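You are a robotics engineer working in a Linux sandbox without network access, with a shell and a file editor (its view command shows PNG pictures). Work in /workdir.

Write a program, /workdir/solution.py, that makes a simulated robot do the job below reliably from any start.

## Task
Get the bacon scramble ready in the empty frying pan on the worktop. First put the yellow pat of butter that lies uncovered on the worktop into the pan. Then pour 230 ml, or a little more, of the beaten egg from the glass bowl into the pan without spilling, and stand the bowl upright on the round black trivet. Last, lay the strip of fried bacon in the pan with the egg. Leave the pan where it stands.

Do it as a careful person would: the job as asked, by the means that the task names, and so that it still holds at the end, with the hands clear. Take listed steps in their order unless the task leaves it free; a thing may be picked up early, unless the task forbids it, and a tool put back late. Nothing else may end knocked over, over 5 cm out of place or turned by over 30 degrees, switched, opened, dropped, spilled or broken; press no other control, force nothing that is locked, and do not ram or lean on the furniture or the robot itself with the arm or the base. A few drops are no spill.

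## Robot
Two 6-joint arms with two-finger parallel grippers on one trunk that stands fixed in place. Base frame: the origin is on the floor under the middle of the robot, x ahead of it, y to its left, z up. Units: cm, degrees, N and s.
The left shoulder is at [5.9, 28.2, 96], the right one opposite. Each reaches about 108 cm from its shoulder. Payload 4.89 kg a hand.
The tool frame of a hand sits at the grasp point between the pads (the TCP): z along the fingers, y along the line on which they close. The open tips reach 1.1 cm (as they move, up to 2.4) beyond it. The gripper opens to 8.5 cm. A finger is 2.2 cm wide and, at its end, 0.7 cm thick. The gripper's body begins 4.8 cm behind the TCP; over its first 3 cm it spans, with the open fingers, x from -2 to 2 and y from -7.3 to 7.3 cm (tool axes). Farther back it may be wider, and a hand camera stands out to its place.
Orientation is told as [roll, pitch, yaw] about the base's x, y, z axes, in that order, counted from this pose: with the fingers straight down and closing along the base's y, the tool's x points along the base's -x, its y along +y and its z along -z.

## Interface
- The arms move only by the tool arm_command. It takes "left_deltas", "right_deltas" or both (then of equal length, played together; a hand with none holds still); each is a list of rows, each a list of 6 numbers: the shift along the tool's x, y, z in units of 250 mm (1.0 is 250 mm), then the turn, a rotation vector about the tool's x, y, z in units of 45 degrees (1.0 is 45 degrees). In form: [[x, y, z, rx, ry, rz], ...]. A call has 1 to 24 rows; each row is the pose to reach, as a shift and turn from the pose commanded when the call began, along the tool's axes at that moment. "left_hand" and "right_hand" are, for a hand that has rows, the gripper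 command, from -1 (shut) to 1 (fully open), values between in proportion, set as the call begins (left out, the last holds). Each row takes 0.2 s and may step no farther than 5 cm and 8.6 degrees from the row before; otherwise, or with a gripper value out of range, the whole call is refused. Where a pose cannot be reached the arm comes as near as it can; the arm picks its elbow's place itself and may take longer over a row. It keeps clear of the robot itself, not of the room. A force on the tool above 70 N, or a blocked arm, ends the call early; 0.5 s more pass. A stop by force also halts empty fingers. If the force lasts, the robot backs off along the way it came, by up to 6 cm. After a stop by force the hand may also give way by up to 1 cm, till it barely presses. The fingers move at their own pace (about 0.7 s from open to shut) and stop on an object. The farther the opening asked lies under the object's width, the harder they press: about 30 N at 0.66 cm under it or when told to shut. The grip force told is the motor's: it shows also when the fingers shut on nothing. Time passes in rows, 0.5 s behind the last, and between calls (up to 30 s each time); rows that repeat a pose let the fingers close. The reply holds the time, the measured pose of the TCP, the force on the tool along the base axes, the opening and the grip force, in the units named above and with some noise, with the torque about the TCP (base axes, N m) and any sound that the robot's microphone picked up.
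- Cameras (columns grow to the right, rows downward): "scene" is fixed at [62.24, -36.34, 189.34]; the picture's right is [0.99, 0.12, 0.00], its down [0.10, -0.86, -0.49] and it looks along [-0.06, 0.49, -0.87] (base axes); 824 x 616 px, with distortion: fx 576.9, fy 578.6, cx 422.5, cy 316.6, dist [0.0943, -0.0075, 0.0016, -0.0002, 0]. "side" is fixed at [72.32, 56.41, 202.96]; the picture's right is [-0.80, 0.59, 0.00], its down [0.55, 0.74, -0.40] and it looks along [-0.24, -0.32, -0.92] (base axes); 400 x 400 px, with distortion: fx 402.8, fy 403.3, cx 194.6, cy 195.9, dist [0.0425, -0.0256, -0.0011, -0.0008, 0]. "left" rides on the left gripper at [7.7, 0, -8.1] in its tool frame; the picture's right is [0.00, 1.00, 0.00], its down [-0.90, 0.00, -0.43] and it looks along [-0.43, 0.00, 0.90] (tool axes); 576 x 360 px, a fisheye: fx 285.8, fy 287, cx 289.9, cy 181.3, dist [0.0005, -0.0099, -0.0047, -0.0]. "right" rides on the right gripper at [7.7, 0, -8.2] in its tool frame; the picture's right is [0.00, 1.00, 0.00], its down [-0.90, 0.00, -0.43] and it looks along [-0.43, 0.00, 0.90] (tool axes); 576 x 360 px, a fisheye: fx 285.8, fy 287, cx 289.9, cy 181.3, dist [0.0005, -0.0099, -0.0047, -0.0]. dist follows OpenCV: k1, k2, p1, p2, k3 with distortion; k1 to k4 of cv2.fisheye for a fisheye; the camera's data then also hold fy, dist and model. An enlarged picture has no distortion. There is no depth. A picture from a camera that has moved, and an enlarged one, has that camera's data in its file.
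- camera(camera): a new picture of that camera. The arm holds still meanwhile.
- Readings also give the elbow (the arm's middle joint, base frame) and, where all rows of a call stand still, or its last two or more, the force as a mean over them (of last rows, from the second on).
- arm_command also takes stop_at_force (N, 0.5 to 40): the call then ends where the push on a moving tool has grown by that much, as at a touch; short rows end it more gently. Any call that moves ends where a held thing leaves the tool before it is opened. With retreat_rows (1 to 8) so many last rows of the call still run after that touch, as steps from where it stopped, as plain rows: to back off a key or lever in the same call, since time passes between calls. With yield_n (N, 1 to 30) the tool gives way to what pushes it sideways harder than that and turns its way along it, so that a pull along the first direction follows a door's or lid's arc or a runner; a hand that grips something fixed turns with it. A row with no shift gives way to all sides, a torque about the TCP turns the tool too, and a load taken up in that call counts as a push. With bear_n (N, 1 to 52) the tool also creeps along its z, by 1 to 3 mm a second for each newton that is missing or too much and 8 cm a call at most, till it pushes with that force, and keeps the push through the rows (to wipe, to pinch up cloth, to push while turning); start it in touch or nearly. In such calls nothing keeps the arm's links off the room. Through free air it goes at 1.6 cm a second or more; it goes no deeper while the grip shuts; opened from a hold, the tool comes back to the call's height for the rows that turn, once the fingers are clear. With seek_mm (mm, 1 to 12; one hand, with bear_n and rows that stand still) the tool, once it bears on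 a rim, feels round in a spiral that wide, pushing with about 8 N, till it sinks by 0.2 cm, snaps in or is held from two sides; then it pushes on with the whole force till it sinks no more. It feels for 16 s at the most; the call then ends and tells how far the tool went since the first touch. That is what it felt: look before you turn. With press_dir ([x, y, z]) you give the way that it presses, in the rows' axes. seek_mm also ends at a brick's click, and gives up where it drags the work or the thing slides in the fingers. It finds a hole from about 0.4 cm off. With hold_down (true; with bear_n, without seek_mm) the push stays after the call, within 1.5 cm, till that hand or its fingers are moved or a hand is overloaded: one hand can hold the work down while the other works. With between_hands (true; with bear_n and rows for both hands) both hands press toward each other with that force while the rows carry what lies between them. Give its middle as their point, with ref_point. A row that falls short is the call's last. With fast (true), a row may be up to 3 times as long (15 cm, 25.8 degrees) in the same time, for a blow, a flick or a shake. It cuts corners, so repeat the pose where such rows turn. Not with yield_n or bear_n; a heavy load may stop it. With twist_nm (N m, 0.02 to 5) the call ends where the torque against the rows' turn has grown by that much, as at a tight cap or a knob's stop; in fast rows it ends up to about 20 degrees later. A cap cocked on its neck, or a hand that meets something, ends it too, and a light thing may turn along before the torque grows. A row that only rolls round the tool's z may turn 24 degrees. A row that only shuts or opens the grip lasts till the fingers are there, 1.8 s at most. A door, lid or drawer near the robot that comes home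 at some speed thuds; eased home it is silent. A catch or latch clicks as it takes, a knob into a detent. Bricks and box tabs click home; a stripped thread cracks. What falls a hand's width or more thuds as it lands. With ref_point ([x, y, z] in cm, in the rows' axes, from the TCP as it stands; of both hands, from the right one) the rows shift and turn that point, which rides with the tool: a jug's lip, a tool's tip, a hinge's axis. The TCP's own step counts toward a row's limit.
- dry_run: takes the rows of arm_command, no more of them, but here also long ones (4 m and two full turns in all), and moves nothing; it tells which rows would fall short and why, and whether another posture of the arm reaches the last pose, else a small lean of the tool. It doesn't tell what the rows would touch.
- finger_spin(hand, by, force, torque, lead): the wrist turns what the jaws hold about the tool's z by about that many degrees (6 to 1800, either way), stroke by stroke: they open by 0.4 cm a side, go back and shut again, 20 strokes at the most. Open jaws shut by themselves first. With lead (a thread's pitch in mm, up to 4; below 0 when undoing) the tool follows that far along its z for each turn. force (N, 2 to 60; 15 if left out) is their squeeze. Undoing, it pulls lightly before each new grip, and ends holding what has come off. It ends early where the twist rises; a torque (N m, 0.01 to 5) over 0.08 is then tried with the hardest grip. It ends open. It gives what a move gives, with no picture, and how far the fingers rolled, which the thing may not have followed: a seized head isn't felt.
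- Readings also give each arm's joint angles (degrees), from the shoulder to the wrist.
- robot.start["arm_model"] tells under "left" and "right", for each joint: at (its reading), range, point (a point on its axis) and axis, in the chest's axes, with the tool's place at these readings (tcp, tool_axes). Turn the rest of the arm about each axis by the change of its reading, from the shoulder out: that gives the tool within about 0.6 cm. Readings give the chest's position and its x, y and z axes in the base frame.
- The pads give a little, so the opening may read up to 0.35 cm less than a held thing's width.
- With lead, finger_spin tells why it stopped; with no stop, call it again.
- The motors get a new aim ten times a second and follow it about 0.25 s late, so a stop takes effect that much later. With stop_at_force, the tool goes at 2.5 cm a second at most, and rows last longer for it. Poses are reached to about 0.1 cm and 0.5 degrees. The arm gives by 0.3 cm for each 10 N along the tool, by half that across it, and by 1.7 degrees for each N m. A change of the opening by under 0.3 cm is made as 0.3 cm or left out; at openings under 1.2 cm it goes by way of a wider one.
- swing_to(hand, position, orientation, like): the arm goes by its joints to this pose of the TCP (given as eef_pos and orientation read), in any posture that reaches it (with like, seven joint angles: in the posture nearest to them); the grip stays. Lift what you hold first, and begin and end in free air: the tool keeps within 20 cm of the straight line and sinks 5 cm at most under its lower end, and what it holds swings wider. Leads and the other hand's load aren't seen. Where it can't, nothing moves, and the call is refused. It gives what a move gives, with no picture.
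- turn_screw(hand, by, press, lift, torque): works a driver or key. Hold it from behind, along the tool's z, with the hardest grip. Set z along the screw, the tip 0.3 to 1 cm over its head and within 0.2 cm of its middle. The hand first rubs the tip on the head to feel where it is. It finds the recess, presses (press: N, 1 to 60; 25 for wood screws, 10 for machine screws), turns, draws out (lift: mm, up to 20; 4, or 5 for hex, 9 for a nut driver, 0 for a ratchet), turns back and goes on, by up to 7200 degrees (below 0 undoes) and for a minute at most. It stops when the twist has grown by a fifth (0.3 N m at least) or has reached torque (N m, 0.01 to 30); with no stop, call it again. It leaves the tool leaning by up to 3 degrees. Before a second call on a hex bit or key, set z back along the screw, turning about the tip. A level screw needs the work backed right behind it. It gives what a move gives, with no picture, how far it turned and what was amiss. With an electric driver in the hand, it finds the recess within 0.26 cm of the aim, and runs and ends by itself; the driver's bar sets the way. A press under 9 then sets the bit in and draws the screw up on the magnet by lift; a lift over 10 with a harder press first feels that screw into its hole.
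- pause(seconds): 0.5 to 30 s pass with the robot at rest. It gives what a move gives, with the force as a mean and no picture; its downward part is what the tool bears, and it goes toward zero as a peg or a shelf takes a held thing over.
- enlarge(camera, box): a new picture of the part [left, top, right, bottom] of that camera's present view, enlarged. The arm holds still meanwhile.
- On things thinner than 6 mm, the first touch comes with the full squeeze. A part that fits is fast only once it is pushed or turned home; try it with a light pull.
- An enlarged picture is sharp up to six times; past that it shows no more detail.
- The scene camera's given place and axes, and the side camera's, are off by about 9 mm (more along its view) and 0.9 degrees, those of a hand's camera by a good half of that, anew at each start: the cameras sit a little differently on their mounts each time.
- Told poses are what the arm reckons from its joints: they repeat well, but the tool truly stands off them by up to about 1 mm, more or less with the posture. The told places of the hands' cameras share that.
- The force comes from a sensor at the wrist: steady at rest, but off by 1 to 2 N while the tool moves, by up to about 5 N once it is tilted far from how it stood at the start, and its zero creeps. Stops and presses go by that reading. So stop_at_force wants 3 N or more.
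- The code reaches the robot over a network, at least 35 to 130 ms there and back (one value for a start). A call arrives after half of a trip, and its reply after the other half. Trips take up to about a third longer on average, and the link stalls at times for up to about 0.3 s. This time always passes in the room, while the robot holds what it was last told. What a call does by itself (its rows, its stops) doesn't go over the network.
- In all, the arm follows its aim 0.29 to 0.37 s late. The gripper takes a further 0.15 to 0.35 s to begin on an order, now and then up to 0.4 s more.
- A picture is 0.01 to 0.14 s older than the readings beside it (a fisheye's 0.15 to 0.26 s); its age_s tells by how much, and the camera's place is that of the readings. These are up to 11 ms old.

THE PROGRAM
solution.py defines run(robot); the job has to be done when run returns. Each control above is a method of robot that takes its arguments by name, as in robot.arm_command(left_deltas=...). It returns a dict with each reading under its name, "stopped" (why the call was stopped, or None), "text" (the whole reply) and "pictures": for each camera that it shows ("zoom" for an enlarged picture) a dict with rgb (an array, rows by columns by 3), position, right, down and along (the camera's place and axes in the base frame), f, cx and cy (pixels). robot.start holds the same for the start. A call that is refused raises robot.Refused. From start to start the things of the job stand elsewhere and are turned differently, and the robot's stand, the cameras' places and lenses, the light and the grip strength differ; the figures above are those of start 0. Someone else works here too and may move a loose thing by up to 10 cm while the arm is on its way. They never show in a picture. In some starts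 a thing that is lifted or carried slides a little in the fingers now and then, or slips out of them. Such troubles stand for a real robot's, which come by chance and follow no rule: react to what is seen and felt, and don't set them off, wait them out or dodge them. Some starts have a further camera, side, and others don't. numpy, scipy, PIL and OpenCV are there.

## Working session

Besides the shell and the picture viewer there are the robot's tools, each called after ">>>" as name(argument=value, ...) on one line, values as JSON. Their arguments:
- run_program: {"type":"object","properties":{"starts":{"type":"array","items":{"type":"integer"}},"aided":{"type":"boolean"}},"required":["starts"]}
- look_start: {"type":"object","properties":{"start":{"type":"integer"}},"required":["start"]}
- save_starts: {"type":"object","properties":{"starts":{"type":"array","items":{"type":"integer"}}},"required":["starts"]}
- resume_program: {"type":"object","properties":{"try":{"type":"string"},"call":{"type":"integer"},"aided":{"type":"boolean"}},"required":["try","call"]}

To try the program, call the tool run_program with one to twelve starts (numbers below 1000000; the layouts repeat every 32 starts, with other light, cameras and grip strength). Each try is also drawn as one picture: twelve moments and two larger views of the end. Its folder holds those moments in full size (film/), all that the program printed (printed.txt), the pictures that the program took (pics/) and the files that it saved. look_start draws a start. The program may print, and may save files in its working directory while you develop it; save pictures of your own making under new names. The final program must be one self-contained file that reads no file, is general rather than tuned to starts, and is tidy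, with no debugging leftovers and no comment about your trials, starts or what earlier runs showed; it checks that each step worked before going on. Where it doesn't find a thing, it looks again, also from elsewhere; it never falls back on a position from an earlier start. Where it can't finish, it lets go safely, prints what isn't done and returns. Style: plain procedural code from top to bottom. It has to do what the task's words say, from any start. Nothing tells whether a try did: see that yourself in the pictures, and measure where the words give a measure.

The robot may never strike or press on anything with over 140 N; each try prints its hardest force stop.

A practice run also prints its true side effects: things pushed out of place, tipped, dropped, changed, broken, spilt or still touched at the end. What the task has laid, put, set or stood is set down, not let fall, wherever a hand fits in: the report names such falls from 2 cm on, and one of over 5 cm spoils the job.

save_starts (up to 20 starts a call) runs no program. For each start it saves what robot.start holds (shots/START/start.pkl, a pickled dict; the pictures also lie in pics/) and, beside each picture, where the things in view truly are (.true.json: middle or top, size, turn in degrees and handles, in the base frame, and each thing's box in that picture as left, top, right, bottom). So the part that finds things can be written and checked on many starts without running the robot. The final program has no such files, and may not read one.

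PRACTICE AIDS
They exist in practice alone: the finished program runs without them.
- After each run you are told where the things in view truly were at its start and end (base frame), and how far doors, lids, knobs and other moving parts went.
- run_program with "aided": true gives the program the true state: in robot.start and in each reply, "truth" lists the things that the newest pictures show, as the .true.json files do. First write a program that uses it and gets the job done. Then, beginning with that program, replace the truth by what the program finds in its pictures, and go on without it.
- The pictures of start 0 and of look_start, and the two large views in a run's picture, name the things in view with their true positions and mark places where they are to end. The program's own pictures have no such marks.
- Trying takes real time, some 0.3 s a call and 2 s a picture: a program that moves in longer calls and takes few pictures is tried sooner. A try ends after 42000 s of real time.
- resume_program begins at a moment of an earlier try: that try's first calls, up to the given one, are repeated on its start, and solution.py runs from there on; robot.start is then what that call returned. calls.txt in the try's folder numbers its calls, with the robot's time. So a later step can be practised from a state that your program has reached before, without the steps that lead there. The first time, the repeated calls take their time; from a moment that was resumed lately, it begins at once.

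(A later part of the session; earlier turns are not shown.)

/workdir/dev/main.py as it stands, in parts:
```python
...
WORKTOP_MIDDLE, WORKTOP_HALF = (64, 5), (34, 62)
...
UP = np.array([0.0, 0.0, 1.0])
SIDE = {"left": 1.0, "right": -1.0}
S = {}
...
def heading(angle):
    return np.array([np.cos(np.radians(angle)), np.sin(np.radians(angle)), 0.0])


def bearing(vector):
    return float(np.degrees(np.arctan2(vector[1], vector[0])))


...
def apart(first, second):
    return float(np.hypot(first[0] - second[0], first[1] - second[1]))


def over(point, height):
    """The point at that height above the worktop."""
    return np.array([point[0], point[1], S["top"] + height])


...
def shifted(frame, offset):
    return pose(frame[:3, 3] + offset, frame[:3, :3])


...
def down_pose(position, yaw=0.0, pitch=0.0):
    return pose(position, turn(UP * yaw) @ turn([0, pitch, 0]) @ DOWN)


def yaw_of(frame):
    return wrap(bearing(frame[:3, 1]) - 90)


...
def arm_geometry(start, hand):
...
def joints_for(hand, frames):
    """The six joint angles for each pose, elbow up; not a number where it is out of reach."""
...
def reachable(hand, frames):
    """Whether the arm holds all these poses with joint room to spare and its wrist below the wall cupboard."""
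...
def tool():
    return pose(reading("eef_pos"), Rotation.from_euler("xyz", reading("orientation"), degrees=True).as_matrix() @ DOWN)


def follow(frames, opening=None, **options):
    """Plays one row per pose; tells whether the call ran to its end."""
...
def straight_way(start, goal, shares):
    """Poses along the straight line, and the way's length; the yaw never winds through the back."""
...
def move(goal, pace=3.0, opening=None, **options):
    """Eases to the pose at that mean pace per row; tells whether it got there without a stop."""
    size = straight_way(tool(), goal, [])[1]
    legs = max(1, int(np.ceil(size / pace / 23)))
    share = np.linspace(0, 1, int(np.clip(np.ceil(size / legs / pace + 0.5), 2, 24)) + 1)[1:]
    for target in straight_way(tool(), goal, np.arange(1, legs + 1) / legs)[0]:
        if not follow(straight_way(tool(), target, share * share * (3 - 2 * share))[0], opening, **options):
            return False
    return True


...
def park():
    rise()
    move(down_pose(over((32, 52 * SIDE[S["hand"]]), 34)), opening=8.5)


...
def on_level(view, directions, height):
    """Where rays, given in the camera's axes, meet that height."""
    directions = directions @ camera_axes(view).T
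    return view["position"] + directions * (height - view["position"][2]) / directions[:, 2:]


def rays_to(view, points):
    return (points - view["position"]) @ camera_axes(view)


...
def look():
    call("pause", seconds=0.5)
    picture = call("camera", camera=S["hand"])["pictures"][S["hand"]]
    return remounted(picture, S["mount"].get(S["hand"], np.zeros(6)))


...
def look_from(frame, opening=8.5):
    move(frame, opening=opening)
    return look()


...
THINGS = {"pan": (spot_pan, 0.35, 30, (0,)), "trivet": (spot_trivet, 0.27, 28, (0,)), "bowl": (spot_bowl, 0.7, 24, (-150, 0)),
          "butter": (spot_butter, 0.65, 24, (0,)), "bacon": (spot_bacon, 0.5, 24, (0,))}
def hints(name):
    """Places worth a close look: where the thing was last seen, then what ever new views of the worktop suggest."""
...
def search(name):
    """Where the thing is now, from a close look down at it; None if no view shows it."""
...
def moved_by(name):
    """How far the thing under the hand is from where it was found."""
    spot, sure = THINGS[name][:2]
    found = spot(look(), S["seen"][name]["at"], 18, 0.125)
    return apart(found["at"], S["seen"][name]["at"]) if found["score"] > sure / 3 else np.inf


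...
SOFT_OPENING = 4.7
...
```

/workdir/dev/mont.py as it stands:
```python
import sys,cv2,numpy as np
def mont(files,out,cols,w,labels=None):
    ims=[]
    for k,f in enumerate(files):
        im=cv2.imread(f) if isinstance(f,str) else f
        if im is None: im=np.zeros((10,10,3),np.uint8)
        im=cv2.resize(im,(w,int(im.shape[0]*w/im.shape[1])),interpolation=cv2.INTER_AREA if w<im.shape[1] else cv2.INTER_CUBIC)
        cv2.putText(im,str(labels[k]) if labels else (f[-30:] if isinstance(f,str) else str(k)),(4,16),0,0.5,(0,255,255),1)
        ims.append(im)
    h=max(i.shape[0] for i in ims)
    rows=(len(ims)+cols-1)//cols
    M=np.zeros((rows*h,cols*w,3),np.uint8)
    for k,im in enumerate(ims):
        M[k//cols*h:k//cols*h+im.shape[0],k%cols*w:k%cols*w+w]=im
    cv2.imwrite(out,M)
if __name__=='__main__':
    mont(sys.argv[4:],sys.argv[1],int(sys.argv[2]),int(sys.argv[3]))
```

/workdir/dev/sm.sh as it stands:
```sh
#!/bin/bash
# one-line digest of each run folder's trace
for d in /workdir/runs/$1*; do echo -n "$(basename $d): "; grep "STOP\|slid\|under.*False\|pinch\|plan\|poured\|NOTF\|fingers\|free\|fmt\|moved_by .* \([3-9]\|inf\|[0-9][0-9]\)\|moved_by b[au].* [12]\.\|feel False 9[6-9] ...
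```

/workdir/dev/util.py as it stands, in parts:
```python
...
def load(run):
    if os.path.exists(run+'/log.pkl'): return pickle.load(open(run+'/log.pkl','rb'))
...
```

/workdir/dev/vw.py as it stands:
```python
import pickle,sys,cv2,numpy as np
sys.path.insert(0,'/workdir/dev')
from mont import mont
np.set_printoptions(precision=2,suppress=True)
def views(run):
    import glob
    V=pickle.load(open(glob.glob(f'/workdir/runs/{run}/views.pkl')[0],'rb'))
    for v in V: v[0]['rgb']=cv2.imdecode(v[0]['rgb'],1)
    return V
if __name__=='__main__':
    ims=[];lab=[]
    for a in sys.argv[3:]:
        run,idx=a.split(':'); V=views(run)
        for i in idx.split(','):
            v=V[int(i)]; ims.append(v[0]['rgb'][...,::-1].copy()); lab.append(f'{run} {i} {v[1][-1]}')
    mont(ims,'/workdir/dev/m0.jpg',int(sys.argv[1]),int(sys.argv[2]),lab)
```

```bash
cd /workdir; sed -n 356,705p dev/main.py
```

```text
            guess = fit.x
        if len(fit.fun) > 200 and np.median(np.abs(fit.fun)) < 0.04:
            if not S["mount"]:
                S["top"] = guess[6]
            S["mount"][S["hand"]] = guess[:6]
            S["survey"] += [remounted(p, guess[:6]) for p in pictures]
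            return
    raise RuntimeError("the hand's camera can't be calibrated")


def aligned(pictures, centre):
    """The views, each nudged till the worktop's grain agrees between them."""
    def nudged(values):
        return [remounted(p, v) for p, v in zip(pictures, values.reshape(-1, 6))]

    def misfit(values):
        moved = nudged(values)
        lifted = sum(m["position"][2] - p["position"][2] for m, p in zip(moved, pictures))
        return np.concatenate([values * 0.1, [lifted * 10], pair_gaps(pairs, moved, S["top"])])

    views = pictures
    for search in (8, 3):
        pairs = grain_pairs(views, centre, S["top"], search)
        views = nudged(robust_fit(misfit, np.zeros(6 * len(pictures)), 0.02).x)
    return views


# ---------------------------------------------------------------- spotting things in a picture

def chart(view, centre, half, step, height):
    """The picture as a map of one level above the worktop, in colours that make the worktop's grey 1."""
    grid = level_grid(centre, half, step, S["top"] + height)
    rgb = sample(view, view["rgb"], grid).astype(np.float32)
    light = rgb.mean(2)
    plain = (light > 25) & (np.ptp(rgb, axis=2) < 0.3 * light)
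    return grid, rgb / (rgb[plain].mean(0) if plain.sum() > 100 else 100)


def edge_field(colour, step):
    """Edge directions as complex numbers of doubled angle, of length 1 at most."""
    shade = blur(np.log(colour.mean(2) + 0.15), 0.1 / step)
    slope = (cv2.Sobel(shade, -1, 0, 1) + 1j * cv2.Sobel(shade, -1, 1, 0)) / (8 * step)
    return slope ** 2 / (np.abs(slope) ** 2 + 0.04)


def offsets_within(size, step):
    ticks = np.arange(-int(size / step), int(size / step) + 1) * step
    return ticks[:, None] + 1j * ticks


def disc_mean(image, step, radius):
    disc = np.abs(offsets_within(radius, step)) <= radius
    return signal.fftconvolve(image, disc / disc.sum(), "same")


def rim_score(field, step, name):
    """How well the edges follow this thing's rim, for each place of its middle."""
    inner, outer, _ = RIMS[name]
    offset = offsets_within(outer, step)
    band = (np.abs(offset) >= inner) & (np.abs(offset) <= outer)
    return signal.fftconvolve(field, band * np.exp(-2j * np.angle(offset)) / band.sum(), "same").real


def yellow_share(colour):
    return (colour[..., :2].min(2) - colour[..., 2]) / (colour.max(2) + 0.1)


def red_excess(colour):
    return colour[..., 0] - colour[..., 1] - 0.3 * np.maximum(colour[..., 1] - colour[..., 2], 0)


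def peak(grid, score, angle=0.0):
    best = np.unravel_index(np.argmax(score), score.shape)
    return {"score": float(score[best]), "at": grid[best], "angle": float(np.broadcast_to(angle, score.shape)[best])}


def best_blob(grid, mask, step, rate):
    found = {"score": 0.0, "at": grid[0, 0], "angle": 0.0}
    for outline in cv2.findContours(mask.astype(np.uint8), cv2.RETR_EXTERNAL, cv2.CHAIN_APPROX_NONE)[0]:
        area = cv2.contourArea(outline) * step ** 2
        if area > 4:
            (column, row), sides, angle = cv2.minAreaRect(outline)
            score = rate(area, min(sides) * step, max(sides) * step)
            if score > found["score"]:
                found = {"score": float(score), "at": grid[0, 0] + [row * step, column * step, 0], "angle": -angle}
    return found


def spot_pan(view, centre, half, step):
    """A wide ring with a smooth, dark or yellow inside."""
    grid, colour = chart(view, centre, half, step, PAN_HEIGHT)
    field = edge_field(colour, step)
    smooth = np.clip(2.0 - 3.0 * disc_mean(np.abs(field), step, PAN_RADIUS - 2), 0, 1)
    dark = np.clip(3.3 - 1.7 * disc_mean(colour[..., 2], step, PAN_RADIUS - 2), 0, 1)
    return peak(grid, rim_score(field, step, "pan") * smooth * dark)


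def spot_trivet(view, centre, half, step):
    """A ring with parallel bars in it."""
    grid, colour = chart(view, centre, half, step, TRIVET_HEIGHT)
    field = edge_field(colour, step)
    bars = np.abs(disc_mean(field, step, TRIVET_RADIUS - 1.5))
    return peak(grid, np.sqrt(np.maximum(rim_score(field, step, "trivet"), 0) * bars))


def spot_bowl(view, centre, half, step):
    """The round, deep yellow patch of the egg, far smaller than the pan."""
    grid, colour = chart(view, centre, half, step, 3.0)
    mask = ndimage.binary_opening(yellow_share(blur(colour, 0.2 / step)) > 0.45, iterations=int(0.9 / step))
    return best_blob(grid, mask, step, lambda area, short, long:
                     min(area / 100, 1, (210 / area) ** 3) * area / (np.pi / 4 * long ** 2))


def spot_butter(view, centre, half, step):
    """A small, pale yellow square."""
    grid, colour = chart(view, centre, half, step, BUTTER[2])
    colour = blur(colour, 0.08 / step)
    red, green, blue = np.moveaxis(colour, 2, 0)
    yellow = (yellow_share(colour) > 0.1) & (red - green < green - blue) & (green > 0.8)
    mask = ndimage.binary_opening(yellow, np.ones((3, 3)), iterations=max(1, int(0.3 / step)))
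    return best_blob(grid, mask, step, lambda area, short, long:
                     area / (short * long) * np.exp(-abs(np.log(short / BUTTER[0])) - abs(np.log(long / BUTTER[1]))))


def spot_bacon(view, centre, half, step):
    """A red strip with nothing red round it."""
    grid, colour = chart(view, centre, half, step, BACON[2])
    redness = np.clip((red_excess(blur(colour, 0.1 / step)) - 0.05) / 0.12, 0, 1)
    scores, angles = [], np.arange(0, 180, 10)
    for angle in angles:
        offset = offsets_within(12, step) * np.exp(-1j * np.radians(angle))
        along, across = np.abs(offset.real), np.abs(offset.imag)
        strip = (along < BACON[0] / 2 - 0.8) & (across < 1.1)
        around = ((along > BACON[0] / 2 + 0.7) | (across > 2.3)) & (along < BACON[0] / 2 + 3) & (across < 4.5)
        scores.append(signal.fftconvolve(redness, strip / strip.sum() - 2.5 * around / around.sum(), "same"))
    found = peak(grid, np.max(scores, 0), angles[np.argmax(scores, 0)])
    for _ in range(2):
        points = (grid[redness > 0.5] - found["at"]) @ turn(UP * found["angle"])
        points = points[(np.abs(points[:, 0]) < BACON[0] / 2 + 2) & (np.abs(points[:, 1]) < 2.6)]
        waist = points[np.abs(points[:, 0]) < 2.0]
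        if found["score"] > 0.3 and len(waist) > 10:
            middle = [np.percentile(points[:, 0], [1, 99]).mean(), np.percentile(waist[:, 1], [3, 97]).mean(), 0]
            found["at"] = found["at"] + turn(UP * found["angle"]) @ middle
            found["angle"] += np.degrees(np.arctan(np.polyfit(points[:, 0], points[:, 1], 1)[0]))
    return found


# How each thing is spotted, the score that counts as sure, and the camera's height and yaws for a close look.
THINGS = {"pan": (spot_pan, 0.35, 30, (0,)), "trivet": (spot_trivet, 0.27, 28, (0,)), "bowl": (spot_bowl, 0.7, 24, (-150, 0)),
          "butter": (spot_butter, 0.65, 24, (0,)), "bacon": (spot_bacon, 0.5, 24, (0,))}


def hints(name):
    """Places worth a close look: where the thing was last seen, then what ever new views of the worktop suggest."""
    def suggested(views):
        found = [THINGS[name][0](view, WORKTOP_MIDDLE, WORKTOP_HALF, 0.25) for view in views]
        return [f["at"] for f in sorted(found, key=lambda f: -f["score"]) if f["score"] > THINGS[name][1] / 2]

    yield from [S["seen"][name]["at"]] if name in S["seen"] else suggested(S["survey"])[:2]
    for x, y, yaw in ((48, 5, 0), (50, 35, 20), (46, -25, -20), (56, 15, -40), (44, -5, 30)):
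        use("left" if y > -20 else "right")
        rise()
        hand_view = look_from(camera_pose(over((x, y), 38), yaw, 0), opening=0.5)
        yield from suggested([hand_view, call("camera", camera="scene")["pictures"]["scene"]])


def search(name):
    """Where the thing is now, from a close look down at it; None if no view shows it."""
    spot, sure, height, yaws = THINGS[name]
    for place in hints(name):
        for glance in range(3):
            for view in look_down_at(place, height + 2 * glance, [heading(120 * glance) * 3 * min(glance, 1)], yaws):
                found = spot(view, place, 24, 0.125)
                centred = apart(found["at"], place) < 3.5
                if found["score"] > sure and centred:
                    S["seen"][name] = found
                    return found
                if found["score"] > sure / 2:
                    place = found["at"]
    S["seen"].pop(name, None)
    return None


def find(name):
    found = search(name)
    if found is None:
        raise RuntimeError(f"the {name} can't be found")
    return found


def moved_by(name):
    """How far the thing under the hand is from where it was found."""
    spot, sure = THINGS[name][:2]
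    found = spot(look(), S["seen"][name]["at"], 18, 0.125)
    return apart(found["at"], S["seen"][name]["at"]) if found["score"] > sure / 3 else np.inf


def still_under_hand(name):
    """Whether the rim of the pan or trivet shows where it should, beside what the hand holds.

    A doubt counts once for each place: a close look with the empty hand settles it.
    """
    view, place, step = look(), S["seen"][name]["at"], 0.125
    clear = np.ones(view["rgb"].shape[:2], np.float32)
    if S["holding"] == "bowl":
        outline = np.concatenate([ring([0, 0, z], r + 0.4, np.arange(0, 360, 10))[:, 0] for r, _, z in BOWL_OUTSIDE])
        cv2.fillConvexPoly(clear, cv2.convexHull(project(view, placed(held_bowl(), outline)).astype(np.int32)), 0)
    grid, colour = chart(view, place, 26, step, RIMS[name][2])
    score = rim_score(edge_field(colour, step) * sample(view, clear, grid), step, name)
    distance = np.linalg.norm(grid[..., :2] - place[:2], axis=2)
    if score[distance < 1.2].max() > max(0.07, 0.8 * score[distance < 12].max()):
        return True
    settled = name in S["doubted"] and apart(S["doubted"][name], place) < 1.0
    S["doubted"][name] = place
    return settled


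def free_spot():
    """The middle of the widest patch of bare worktop between the arms, or None if it is too small."""
    step, middle = 0.2, over((54, 0), 0)
    for view in look_down_at(middle, 38):
        grid, colour = chart(view, middle, (18, 24), step, 0)
        field = edge_field(colour, step)
        rough = blur(np.abs(field), 0.7 / step)
        lined = np.abs(disc_mean(field, step, 1.5))
        tinted = np.ptp(blur(colour, 0.4 / step), axis=2)
        room = ndimage.distance_transform_edt(np.pad((rough > 0.5 * np.median(rough)) & (lined < 0.45) & (tinted < 0.2), 1))
        found = peak(grid, room[1:-1, 1:-1] * step)
        if found["score"] > 8.5:
            return found["at"]
    return None


# ---------------------------------------------------------------- room for the hand

def obstacles(but):
    """The other things as upright cylinders: middle, radius and the height of the top."""
    cylinders = []
    for name, thing in S["seen"].items():
        if name == but:
            continue
        if name == "bacon":
            cylinders += [(thing["at"] + heading(thing["angle"]) * s, BACON[1] / 2, S["top"] + BACON[2]) for s in range(-6, 7, 2)]
        elif name == "bowl":
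            cylinders.append((thing["at"], BOWL_RADIUS, foot_of_bowl(thing["at"])[2] + BOWL_HEIGHT))
        else:
            radius, height = {"pan": (PAN_RADIUS, PAN_HEIGHT), "trivet": (TRIVET_RADIUS, TRIVET_HEIGHT), "butter": (2.2, BUTTER[2])}[name]
            cylinders.append((thing["at"], radius, S["top"] + height))
    return cylinders


def clearance(frame, opening, cylinders):
    """The least gap, up to 3, between these cylinders and the fingers, gripper body and camera at that pose."""
    parts = ((0, 1.1, opening / 2 + 0.8, -2.4), (0, 2.0, opening / 2 + 2.6, 1.2), (0, 2.0, 6.9, 4.2), (7.7, 2.5, 2.5, 5.0))
    gaps = [3.0]
    for middle, radius, top in cylinders:
        x, y, _ = (np.append(middle[:2], frame[2, 3]) - frame[:3, 3]) @ frame[:3, :3]
        gaps += [np.hypot(max(abs(x - ahead) - half_x, 0), max(abs(y) - half_y, 0)) - radius
                 for ahead, half_x, half_y, height in parts if frame[2, 3] + height < top]
    return min(gaps)


def height_to_pass(start, goal, reach, but):
    """The height above the worktop of the tallest thing within that reach of the straight way."""
    way = np.linspace(start[:2], goal[:2], 40)
    return max([top - S["top"] for middle, radius, top in obstacles(but)
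                if np.linalg.norm(way - middle[:2], axis=1).min() < radius + reach] + [0.0])


# ---------------------------------------------------------------- butter and bacon

# The openings between which each is felt for, the step, the squeeze (N) that holds it unharmed, and its turn of symmetry.
SOFT = {"butter": (3.42, 2.9, 0.03, 1.9, 90), "bacon": (3.4, 2.0, 0.05, 2.7, 180)}
SOFT_OPENING = 4.7


def soft_grasps(name, thing, cylinders):
    """Reachable poses for the left hand to take the thing, the roomiest first."""
    yaws = [wrap(thing["angle"] + extra) for extra in range(0, 360, SOFT[name][4])]
    frames = [down_pose(over(thing["at"], 2.5), yaw) for yaw in sorted(yaws, key=abs) if abs(yaw) < 140]
    frames = [frame for frame in frames if reachable("left", [frame, shifted(frame, UP * 11)])]
    return sorted(frames, key=lambda frame: -min(clearance(frame, SOFT_OPENING, cylinders), 1.5))


def squeeze():
    return call("pause", seconds=0.5)[S["hand"] + "_finger_force"]


def pinch_gently(name):
    """Narrows the fingers step by step till they just hold. Each step starts wider, as small changes are left out."""
    widest, narrowest, step, force, _ = SOFT[name]
    for opening in np.arange(widest, narrowest, -step):
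        set_fingers(opening + 0.36)
        set_fingers(opening)
        if squeeze() > force - 1.0 and np.mean([squeeze() for _ in range(3)]) > force:
            return True
    return False


def take_soft(name, thing):
    """Takes hold of the thing on the worktop; gives how far its underside is below the TCP, or None if that failed."""
    frames = soft_grasps(name, thing, obstacles(name))
    if not frames:
        raise RuntimeError(f"the {name} is out of reach")
    frame = frames[0]
    use("left")
    move(shifted(frame, UP * 11), opening=SOFT_OPENING)
    move(shifted(frame, UP * 4), pace=2.0)
    if moved_by(name) > 0.8:
        return None
    move(shifted(frame, UP * 1.0), pace=1.0)
    if not feel_down(2.2) or tool()[2, 3] > frame[2, 3] + 0.1:
        return None
    surface = tool()[2, 3] - 2.1
    move(pose([frame[0, 3], frame[1, 3], surface + 2.5], frame[:3, :3]), pace=0.2)
    if not pinch_gently(name):
        set_fingers(SOFT_OPENING)
        return None
    S["holding"] = name
    return tool()[2, 3] - surface


def let_go(opening):
    set_fingers(opening)
    S["holding"] = None
    rise()


def bacon_in_fingers():
    view = look()
    strip = placed(tool(), level_grid((3, 0), (1.5, 0.7), 0.1, 2.0))
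    colour = sample(view, view["rgb"], strip).astype(np.float32)
    return np.mean(red_excess(colour) > 0.12 * colour[..., 0] + 2) > 0.3


def move_soft(name, thing, goal, yaw, onto=None):
    """Lays the thing with its underside at the goal, or back if what it goes onto has been moved; tells whether it got there."""
    hang = take_soft(name, thing)
    if hang is None:
        return False
    origin, end = tool(), down_pose(goal + UP * hang, yaw)
    height = height_to_pass(thing["at"], goal, 9.5 if name == "bacon" else 4.5, name) + 1.5 + hang
    lifted, across = (pose(over(frame[:3, 3], height), frame[:3, :3]) for frame in (origin, end))
    arrived = move(lifted, pace=1.0) and move(across, pace=2.0)
    if arrived or "left the tool" not in S["last"]["stopped"]:
        arrived = arrived and (onto is None or still_under_hand(onto))
        if not arrived:
            move(lifted, pace=2.0)
        if move(shifted(end if arrived else origin, UP * 1.0), pace=1.0):
            feel_down(1.0)
```

```bash
cd /workdir; dev/sm.sh 010; echo; cat runs/010_start2/trace.txt | cut -c1-140 | head -70
```

```text
010_start1: 119 pinch butter True 3.33 1.6; 171 plan ('left', -70, -70); 214 slid 0.5 #25; 220 slid 0.5 #26; 224 slid 0.5 #27; 230 poured True tilt 56.28; 283 plan ('left', -70, -70); 340 STOP None None [ 43.87 -28.06 104.64] off 3.99 w 8.51; 
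010_start2: 131 pinch butter True 3.2 2.7; 183 plan ('left', -70, -70); 201 STOP bowl 8 left the tool; [ 64.53 20.77 105.45] off 31.53 w 0.; 202 poured False tilt 46.55; 238 plan ('left', -70, -70); 246 poured False tilt 46.55; 280 plan ('left', -70, -70); 288 poured False tilt 46.55; 322 plan ('left', -70, -70); 330 poured False tilt 46.55; 366 plan ('left', -70, -70); 374 poured False tilt 46.55; 409 plan ('left', -70, -70); 417 poured False tilt 46.55; 453 plan ('left', -70, -70); 461 poured False tilt 46.55; 495 plan ('left', -70, -70); 503 poured False tilt 46.55; 
010_start3: 45 STOP None None [ 71.55 1.51 106.74] off 1.76 w 8.51; 47 STOP None None [ 70.8 0.67 106.79] off 20.46 w 8.51; 114 pinch butter True 3.33 2.1; 165 plan ('left', -70, -70); 208 slid 0.45 #26; 213 slid 0.45 #27; 217 slid 0.45 #28; 224 poured True tilt 47.46; 251 STOP None None [ 68.82 2.51 106.54] off 3.08 w 8.51; 252 STOP None None [ 68.52 2.23 106.52] off 20.74 w 8.51; 255 STOP None None [ 68.24 2.03 106.52] off 9.5 w 8.51; 
010_start4: 147 pinch butter True 3.32 2.2; 196 plan ('left', -70, -70); 255 poured True tilt 48.9; 310 plan ('left', -70, -70); 496 STOP None 1 left the tool; [47.94 -2.23 93.57] off 0.01 w 3.35; 500 pinch bacon True 2.73 4.1; 514 in fingers True #55; 518 in fingers False #56; 
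010_start7: 120 pinch butter True 3.29 2.8; 172 plan ('left', -70, -70); 233 poured True tilt 56.92; 290 plan ('left', -70, -70); 463 pinch bacon True 2.79 3.1; 469 STOP bacon 16 left the tool; [66.31 28.18 99.69] off 4.33 w 2.64; 715 STOP None None [ 87.06 -43.61 106.65] off 2.38 w 8.49; 
010_start8: 145 pinch butter True 3.33 2.4; 196 plan ('left', -70, -70); 255 poured True tilt 54.71; 308 plan ('left', -70, -70); 465 pinch bacon True 2.67 2.4; 466 STOP bacon 4 left the tool; [42.21 -4.9 96. ] off 3.89 w 2.88; 564 pinch bacon True 2.79 3.1; 577 in fingers True #58; 582 in fingers False #59; 

30 calib left [ 0.23 -0.1   0.24 -0.22 -0.25 -0.8 ] 91.06
40 find bowl [72.84  4.89] s 0.99 a -90 err  #4
49 find trivet [ 46. -21.] s 0.45 a 0 err  #5
54 find bacon [56.14  5.89] s 0.99 a 141 err  #6
59 find pan [51.62 34.5 ] s 0.68 a 0 err  #7
64 find butter [53.   -5.06] s 0.76 a -90 err  #8
68 moved_by butter 0.34 #9
72 feel True 93.09 1.3
131 pinch butter True 3.2 2.7
140 under pan True #10
144 feel False 94.07 0.1
150 find pan [51.62 34.5 ] s 0.68 a 0 err  #11
153 find butter [51.56 40.75] s 0.83 a -90 err  #12
163 find bowl [72.9   4.95] s 0.99 a -90 err  #13
172 gauge [73.01  4.99 91.06] 4.03 494 err 
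183 find pan [51.62 34.5 ] s 0.67 a 0 err  #17
183 plan ('left', -70, -70)
188 moved_by bowl 0.88 #18
201 STOP bowl stopped in row 8 (left hand): the held thing left the tool;  [ 64.53  20.77 105.45] off 31.53 w 0.
202 poured False tilt 46.55
218 find bowl [68.14 14.93] s 0.94 a -45 err  #23
228 gauge [67.92 15.19 91.06] 3.61 427 err 
238 find pan [51.62 34.5 ] s 0.67 a 0 err  #27
238 plan ('left', -70, -70)
243 moved_by bowl 2.78 #28
246 poured False tilt 46.55
261 find bowl [67.75 14.97] s 0.93 a -13 err  #31
270 gauge [67.9  15.16 91.06] 3.6 426 err 
280 find pan [51.62 34.5 ] s 0.67 a 0 err  #35
280 plan ('left', -70, -70)
285 moved_by bowl 2.07 #36
288 poured False tilt 46.55
303 find bowl [68.06 15.07] s 0.96 a -45 err  #39
312 gauge [67.91 15.16 91.06] 3.61 427 err 
322 find pan [51.62 34.5 ] s 0.68 a 0 err  #43
322 plan ('left', -70, -70)
328 moved_by bowl 2.05 #44
330 poured False tilt 46.55
346 find bowl [68.07 15.01] s 0.95 a -45 err  #47
355 gauge [67.91 15.16 91.06] 3.61 427 err 
366 find pan [51.62 34.5 ] s 0.67 a 0 err  #51
366 plan ('left', -70, -70)
371 moved_by bowl 2.06 #52
374 poured False tilt 46.55
389 find bowl [67.78 15.  ] s 0.94 a -15 err  #55
398 gauge [67.92 15.17 91.06] 3.6 426 err 
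409 find pan [51.62 34.5 ] s 0.66 a 0 err  #59
409 plan ('left', -70, -70)
415 moved_by bowl 2.05 #60
417 poured False tilt 46.55
432 find bowl [67.74 14.98] s 0.94 a -14 err  #63
442 gauge [67.9  15.16 91.06] 3.61 427 err 
453 find pan [51.62 34.5 ] s 0.67 a 0 err  #67
453 plan ('left', -70, -70)
458 moved_by bowl 2.07 #68
461 poured False tilt 46.55
476 find bowl [67.75 14.93] s 0.93 a -14 err  #71
485 gauge [67.89 15.17 91.06] 3.6 426 err 
495 find pan [51.62 34.5 ] s 0.68 a 0 err  #75
495 plan ('left', -70, -70)
500 moved_by bowl 2.05 #76
503 poured False tilt 46.55
518 find bowl [68.02 15.11] s 0.97 a -45 err  #79
527 gauge [67.91 15.16 91.06] 3.61 426 err 
```

View /workdir/runs/010_start2/film.png

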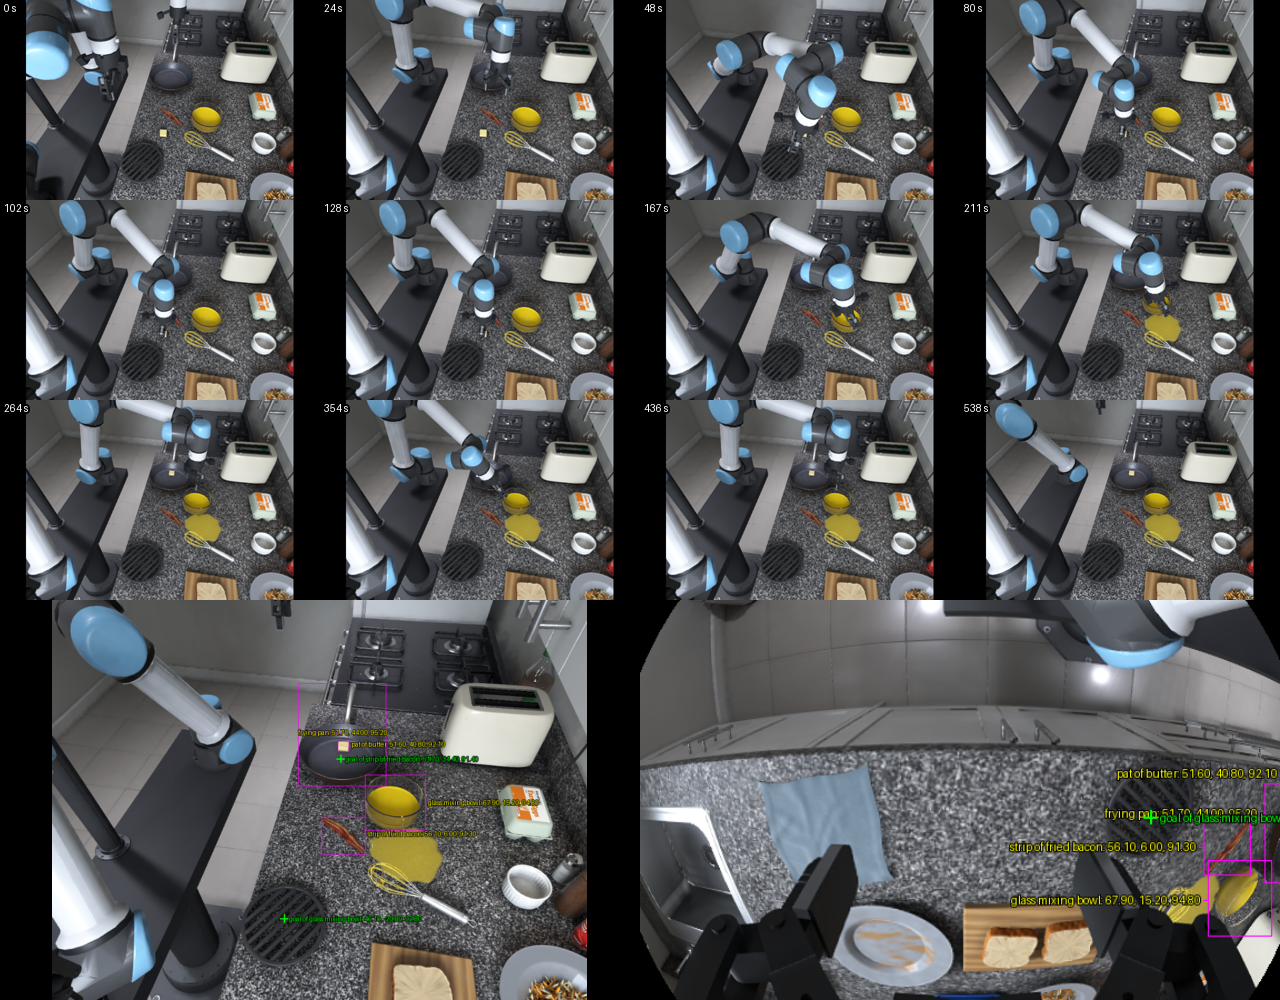

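```bash
cd /workdir; ls runs/010_start2 runs/010_start2/film; grep -n "" runs/010_start2/calls.txt | sed -n '95,125p' | cut -c1-220; python dev/vw.py 3 500 010_start2:18,19,20,21,28,32
```

```text
runs/010_start2:
calls.txt
film
film.png
pics
printed.txt
solution.py
trace.txt
views.pkl

runs/010_start2/film:
00_0s.png
01_24s.png
02_48s.png
03_80s.png
04_102s.png
05_128s.png
06_167s.png
07_211s.png
08_264s.png
09_354s.png
10_436s.png
11_538s.png
95:95 152.2 s arm_command
96:96 153.4 s pause
97:97 153.5 s camera
98:98 157.5 s arm_command
99:99 161.5 s arm_command
100:100 162.6 s pause
101:101 162.7 s camera
102:102 164.3 s arm_command
103:103 165.4 s pause
104:104 165.6 s camera
105:105 167.3 s arm_command
106:106 168.5 s pause
107:107 168.6 s camera
108:108 170.4 s arm_command
109:109 171.5 s pause
110:110 171.6 s camera
111:111 173.3 s arm_command
112:112 177.5 s arm_command
113:113 181.7 s arm_command
114:114 182.8 s pause
115:115 182.9 s camera
116:116 185.8 s arm_command
117:117 187.1 s arm_command
118:118 188.2 s pause
119:119 188.4 s camera
120:120 191.4 s arm_command
121:121 192.9 s arm_command
122:122 194.1 s pause
123:123 194.2 s camera
124:124 197.2 s arm_command
125:125 198.3 s pause
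```

```bash
cd /workdir; head -12 runs/010_start3/trace.txt | cut -c1-120; tail -8 runs/010_start3/trace.txt | cut -c1-120; tail -4 runs/010_start1/trace.txt | cut -c1-120; cat runs/010_start3/printed.txt; tail -12 runs/010_start7/trace.txt | cut -c1-120; grep -h "find bacon" runs/0*/trace.txt | sed 's/.* s //' | cut -d' ' -f1 | sort | uniq -c | tr '\n' ' '; cat dev/vw.py
cat > /tmp/a.py <<'E'
import sys; sys.path.insert(0,'/workdir/dev')
from main import *
from vw import views
import pickle
np.set_printoptions(precision=1,suppress=True)
st=pickle.load(open('/workdir/shots/3/start.pkl','rb')) if __import__('os').path.exists('/workdir/shots/3/start.pkl') else pickle.load(open('/workdir/dev/shots/3/start.pkl','rb'))
S.update(arms={h:arm_geometry(st,h) for h in SIDE},top=91.0)
print(S['arms']['left']['range'].tolist())
for r,ids in (('010_start3',(3,4,5,6,28,29,30,31,32)),('010_start1',(-4,-3,-2,-1))):
    V=views(r)
    for i in ids:
        if i<len(V):
            v=V[i]; print(r,i,v[7],v[1][-3:],v[2][:3,3],round(yaw_of(v[2])),joints_for('left',v[2][None])[0])
E
python /tmp/a.py
```

```text
30 calib left [0.52 0.18 0.18 0.49 0.5  0.17] 90.98
40 find bowl [83.31 17.  ] s 1. a -90 err  #4
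45 STOP None None [ 71.55   1.51 106.74] off 1.76 w 8.51
47 STOP None None [ 70.8    0.67 106.79] off 20.46 w 8.51
48 find trivet [ 58.38 -21.12] s 0.39 a 0 err  #5
54 find bacon [46.69 35.84] s 0.98 a 89 err  #6
58 find pan [68. 40.] s 0.71 a 0 err  #7
72 find butter [57.98  5.06] s 0.78 a -84 err  #10
77 moved_by butter 0.22 #11
81 feel True 93.16 1.5
114 pinch butter True 3.33 2.1
122 under pan True #12
217 slid 0.45 resid  #28
220 feel True 97.83 -4.9
224 poured True tilt 47.46
234 find bowl [83.29 17.06] s 0.93 a -14 err  #29
244 gauge [83.4  17.05 90.98] 2.35 233 err 
251 STOP None None [ 68.82   2.51 106.54] off 3.08 w 8.51
252 STOP None None [ 68.52   2.23 106.52] off 20.74 w 8.51
255 STOP None None [ 68.24   2.03 106.52] off 9.5 w 8.51
317 under trivet True #42
323 feel True 98.48 -4.2
337 find bowl [ 46.62 -27.62] s 1.02 a -90 err  #44
340 STOP None None [ 43.87 -28.06 104.64] off 3.99 w 8.51
Done: put the butter in the pan
Egg poured: 251 ml of 484 ml
Done: pour the egg
Stopped, as row 4 steps farther than a row can; nothing moved. Not done: stand the bowl on the trivet; lay the bacon in the pan
346 find bowl [ 49.31 -19.94] s 0.98 a -90 err  #44
355 gauge [ 49.35 -20.19  92.66] 1.73 146 err 
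366 find pan [67.88 31.12] s 0.63 a 0 err  #48
370 find bacon [57.78  6.26] s 0.96 a 63 err  #49
378 moved_by bacon 0.06 #50
382 feel True 93.13 1.2
463 pinch bacon True 2.79 3.1
469 STOP bacon stopped in row 16 (left hand): the held thing left the tool; [66.31 28.18 99.69] off 4.33 w 2.64
475 find pan [67.88 31.12] s 0.64 a 0 err  #51
520 calib right [-0.22 -0.48  0.01  0.24  0.23  0.14] 90.86
715 STOP None None [ 87.06 -43.61 106.65] off 2.38 w 8.49
716 find bacon [ 81.32 -49.91] s 0.54 a -2 err  #92
      1 0.54       2 0.94       3 0.95       5 0.96       5 0.97       8 0.98       3 0.99 import pickle,sys,cv2,numpy as np
sys.path.insert(0,'/workdir/dev')
from mont import mont
np.set_printoptions(precision=2,suppress=True)
def views(run):
    import glob
    V=pickle.load(open(glob.glob(f'/workdir/runs/{run}/views.pkl')[0],'rb'))
    for v in V: v[0]['rgb']=cv2.imdecode(v[0]['rgb'],1)
    return V
if __name__=='__main__':
    ims=[];lab=[]
    for a in sys.argv[3:]:
        run,idx=a.split(':'); V=views(run)
        for i in idx.split(','):
            v=V[int(i)]; ims.append(v[0]['rgb'][...,::-1].copy()); lab.append(f'{run} {i} {v[1][-1]}')
    mont(ims,'/workdir/dev/m0.jpg',int(sys.argv[1]),int(sys.argv[2]),lab)
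[[-170.0, 170.0], [-95.0, 112.0], [2.0, 164.0], [-66.0, 273.0], [-170.0, 170.0], [-175.0, 175.0]]
010_start3 3 29.9 ['use', 'calibrate', 'look_from'] [ 55.7 -15.  111.8] 0 [38.8 37.5 43.1 80.5 90.2 38.8]
010_start3 4 40.3 ['search', 'look_down_at', 'look_from'] [ 81.   16.8 105. ] -150 [  12.5   35.5   61.6  110.3  102.  -138.8]
010_start3 5 48.0 ['search', 'look_down_at', 'look_from'] [ 70.8   0.7 106.8] -48 [ 24.7   nan   nan   nan  96.8 -22.6]
010_start3 6 53.5 ['search', 'look_down_at', 'look_from'] [ 53.   36.2 104.9] 0 [-8.1  6.6 94.  83.2 92.3 -8.2]
010_start3 28 216.6 ['carry', 'note_slide', 'rim_drop'] [ 80.8  24.  100. ] 20 [  1.9  37.5  61.3 100.7  85.1  22.1]
010_start3 29 233.9 ['search', 'look_down_at', 'look_from'] [ 79.2  14.6 105. ] -150 [  14.4   34.3   63.5  110.5  102.1 -136.8]
010_start3 30 236.7 ['gauge_bowl', 'look_down_at', 'look_from'] [ 80.2  19.3 106.7] -150 [   7.3   39.2   48.2   88.6   90.9 -142.6]
010_start3 31 239.7 ['gauge_bowl', 'look_down_at', 'look_from'] [ 82.5   8.5 104.9] -150 [  18.1   43.6   47.6  103.   102.8 -133. ]
010_start3 32 243.6 ['gauge_bowl', 'look_down_at', 'look_from'] [ 74.7  16.1 103.9] -150 [  18.    26.1   85.   135.2  114.2 -137.7]
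010_start1 -4 315.7 ['carry', 'note_slide', 'rim_drop'] [ 44.2 -20.9 104.2] 20 [ 47.6  30.2  67.5 102.6  88.   67.9]
010_start1 -3 317.0 ['stand_bowl_on_trivet', 'carry_bowl_to', 'still_under_hand'] [ 44.2 -20.9 104.2] 20 [ 47.6  30.2  67.5 102.6  88.   67.9]
010_start1 -2 320.0 ['carry', 'note_slide', 'rim_drop'] [ 44.2 -20.8 100.2] 20 [ 47.6  31.   72.3 108.5  88.2  67.6]
010_start1 -1 336.6 ['search', 'look_down_at', 'look_from'] [ 42.4 -30.1 104.9] -150 [ 58.8  47.3  38.2  86.  107.3 -91.1]
```

View /workdir/dev/m0.jpg

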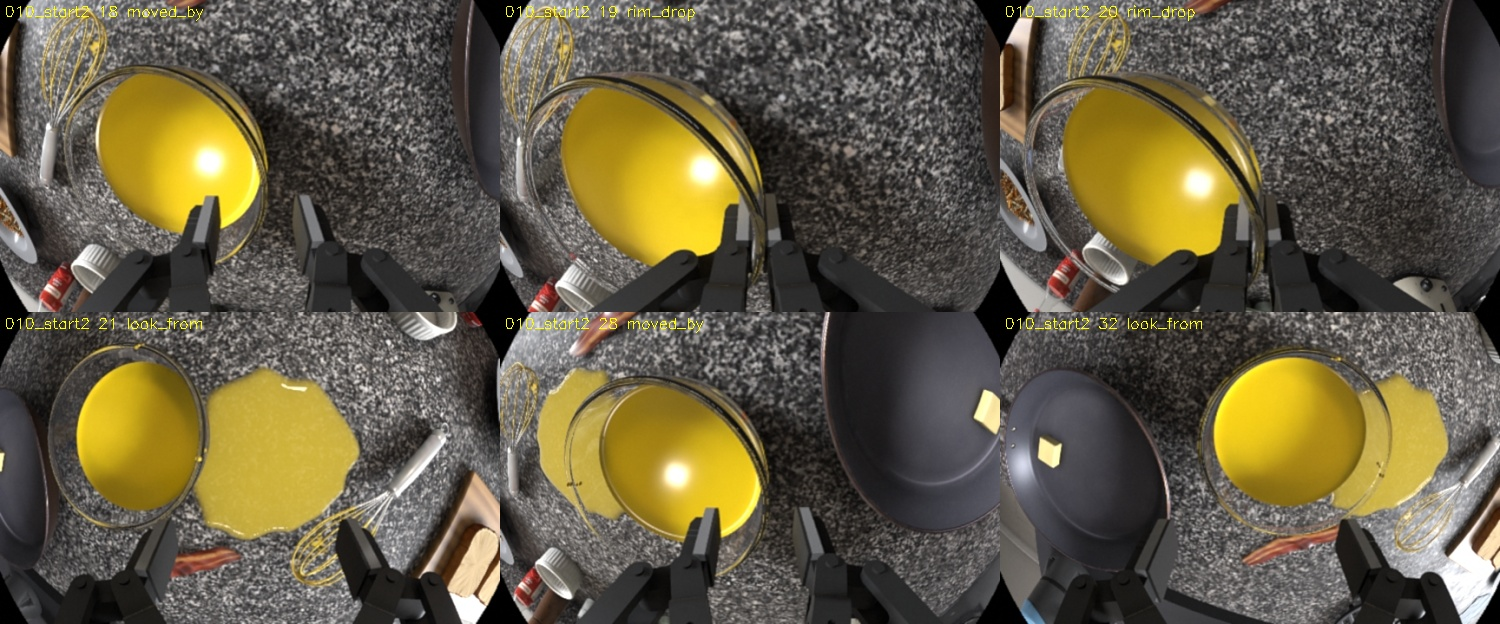

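```bash
cd /workdir; cp dev/main.py dev/main_v1.py; cat > /tmp/ed.py <<'E'
import re
p='/workdir/dev/main.py'; s=open(p).read()
def rep(a,b,n=1):
    global s
    assert s.count(a)==n,(s.count(a),a)
    s=s.replace(a,b)
rep('''        if not follow(straight_way(tool(), target, share * share * (3 - 2 * share))[0], opening, **options):
            return False
    return True
''','''        ran = follow(straight_way(tool(), target, share * share * (3 - 2 * share))[0], opening, **options)
        if not ran or straight_way(tool(), target, [])[1] > 2.0:
            return False
    return True


def travel(goal, opening):
    """Takes the empty hand to the pose, by way of a place nearer to the arm's base if the straight way is out of reach."""
    start, shares = tool(), np.linspace(0.1, 0.9, 9)
    middle = straight_way(start, goal, [0.5])[0][0]
    inward = heading(bearing(S["arms"][S["hand"]]["base"] - middle[:3, 3]))
    for bend in (0, 5, 10, 16):
        via = shifted(middle, inward * bend)
        if reachable(S["hand"], straight_way(start, via, shares)[0] + straight_way(via, goal, shares)[0]):
            if bend:
                move(via, opening=opening)
            break
    return move(goal, opening=opening)
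''')
rep('''    move(down_pose(over((32, 52 * SIDE[S["hand"]]), 34)), opening=8.5)''','''    travel(down_pose(over((32, 52 * SIDE[S["hand"]]), 34)), 8.5)''')
rep('''    move(frame, opening=opening)
    return look()''','''    travel(frame, opening)
    return look()''')
rep('''    move(shifted(frame, UP * 11), opening=SOFT_OPENING)
    move(shifted(frame, UP * 4), pace=2.0)
    if moved_by(name) > 0.8:
        return None''','''    if not (travel(shifted(frame, UP * 11), SOFT_OPENING) and move(shifted(frame, UP * 4), pace=2.0)) or moved_by(name) > 0.8:
        return None''')
# search
rep('''"bacon": (spot_bacon, 0.5, 24, (0,))''','''"bacon": (spot_bacon, 0.6, 24, (0,))''')
rep('''def hints(name):
    """Places worth a close look: where the thing was last seen, then what ever new views of the worktop suggest."""
    def suggested(views):
        found = [THINGS[name][0](view, WORKTOP_MIDDLE, WORKTOP_HALF, 0.25) for view in views]
        return [f["at"] for f in sorted(found, key=lambda f: -f["score"]) if f["score"] > THINGS[name][1] / 2]

    yield from [S["seen"][name]["at"]] if name in S["seen"] else suggested(S["survey"])[:2]
''','''def hints(name):
    """Places worth a close look: where the thing was last, then what new views of the worktop round there suggest."""
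    known = [S["seen"][name]["at"]] if name in S["seen"] else []
    region = (known[0], 32) if known else (WORKTOP_MIDDLE, WORKTOP_HALF)

    def suggested(views):
        found = [THINGS[name][0](view, *region, 0.25) for view in views]
        return [f["at"] for f in sorted(found, key=lambda f: -f["score"]) if f["score"] > THINGS[name][1] / 2]

    yield from known or suggested(S["survey"])[:2]
''')
rep('''def search(name):
    """Where the thing is now, from a close look down at it; None if no view shows it."""
    spot, sure, height, yaws = THINGS[name]
    for place in hints(name):''','''def search(name, places):
    """Where the thing is now, from a close look down at it; None if it shows round none of these places."""
    spot, sure, height, yaws = THINGS[name]
    for place in places:''')
rep('''    S["seen"].pop(name, None)
    return None


def find(name):
    found = search(name)''','''    return None


def find(name):
    found = search(name, hints(name))''')
rep('''    spot, sure = THINGS[name][:2]
    found = spot(look(), S["seen"][name]["at"], 18, 0.125)
    return apart(found["at"], S["seen"][name]["at"]) if found["score"] > sure / 3 else np.inf
''','''    spot, sure = THINGS[name][:2]
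    view, place = look(), S["seen"][name]["at"]
    found = spot(view, place, 18, 0.125)
    return apart(on_level(view, rays_to(view, found["at"][None]), place[2])[0], place) if found["score"] > sure / 3 else np.inf
''')
open(p,'w').write(s)
E
python /tmp/ed.py; cat > /tmp/a.py <<'E'
import sys,glob,os; sys.path.insert(0,'/workdir/dev')
from main import *
import main
from vw import views
for d in sorted(glob.glob('/workdir/runs/0*/views.pkl')):
    r=d.split('/')[-2]; out=[]
    for i,v in enumerate(views(r)):
        if v[1][-1]=='moved_by' and 'take_bowl' in v[1]:
            S.update(top=v[6],seen={n:{'at':a} for n,a in v[5].items()}); main.look=lambda: v[0]
            out.append('%d:%.2f'%(i,moved_by('bowl')))
    print(r,*out)
from tab import truth
E
python /tmp/a.py; cat dev/tab.py | head -30
```

```text
008_start0 19:0.46 28:0.22 48:0.35 62:0.90 76:0.83 90:0.85 104:0.79 118:0.79
009_start15 23:0.44 41:0.57
009_start24 22:0.22 40:0.27
009_start29 18:0.55 37:0.72
009_start5 18:0.28 40:0.48
010_start1 19:0.54 37:0.24
010_start2 18:0.34 28:2.29 36:1.77 44:1.75 52:1.76 60:1.76 68:1.77 76:1.75
010_start3 20:0.63
010_start4 22:0.46 40:0.59
010_start7 18:0.43 37:1.03
010_start8 22:0.09 40:0.29
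import json,pickle,glob,numpy as np
def truth(i):
    T={}
    for c in ['scene','left','right','side']:
        try: d=json.load(open(f'/workdir/shots/{i}/pics/000_{c}.true.json'))
        except: continue
        for t in d['things']:
            n=t['name']+('_top' if 'top' in t else '')
            T.setdefault(n,t)
    return T
if __name__=='__main__':
  for i in range(40):
    s=pickle.load(open(f'shots/{i}/start.pkl','rb'))
    T=truth(i)
    f=lambda n,k='centre':tuple(T[n][k][:2])+(T[n].get('yaw'),) if n in T else None
    print(i,len(s['pictures']),'but',f('pat of butter')[:2],'pan',f('pan_top','top'),'bowl',f('glass mixing bowl')[:2],'triv',f('trivet_top','top')[:2],'bac',f('strip of fried bacon'),T['glass mixing bowl']['size'],T['glass mixing bowl']['foot_top_z'][0])
```

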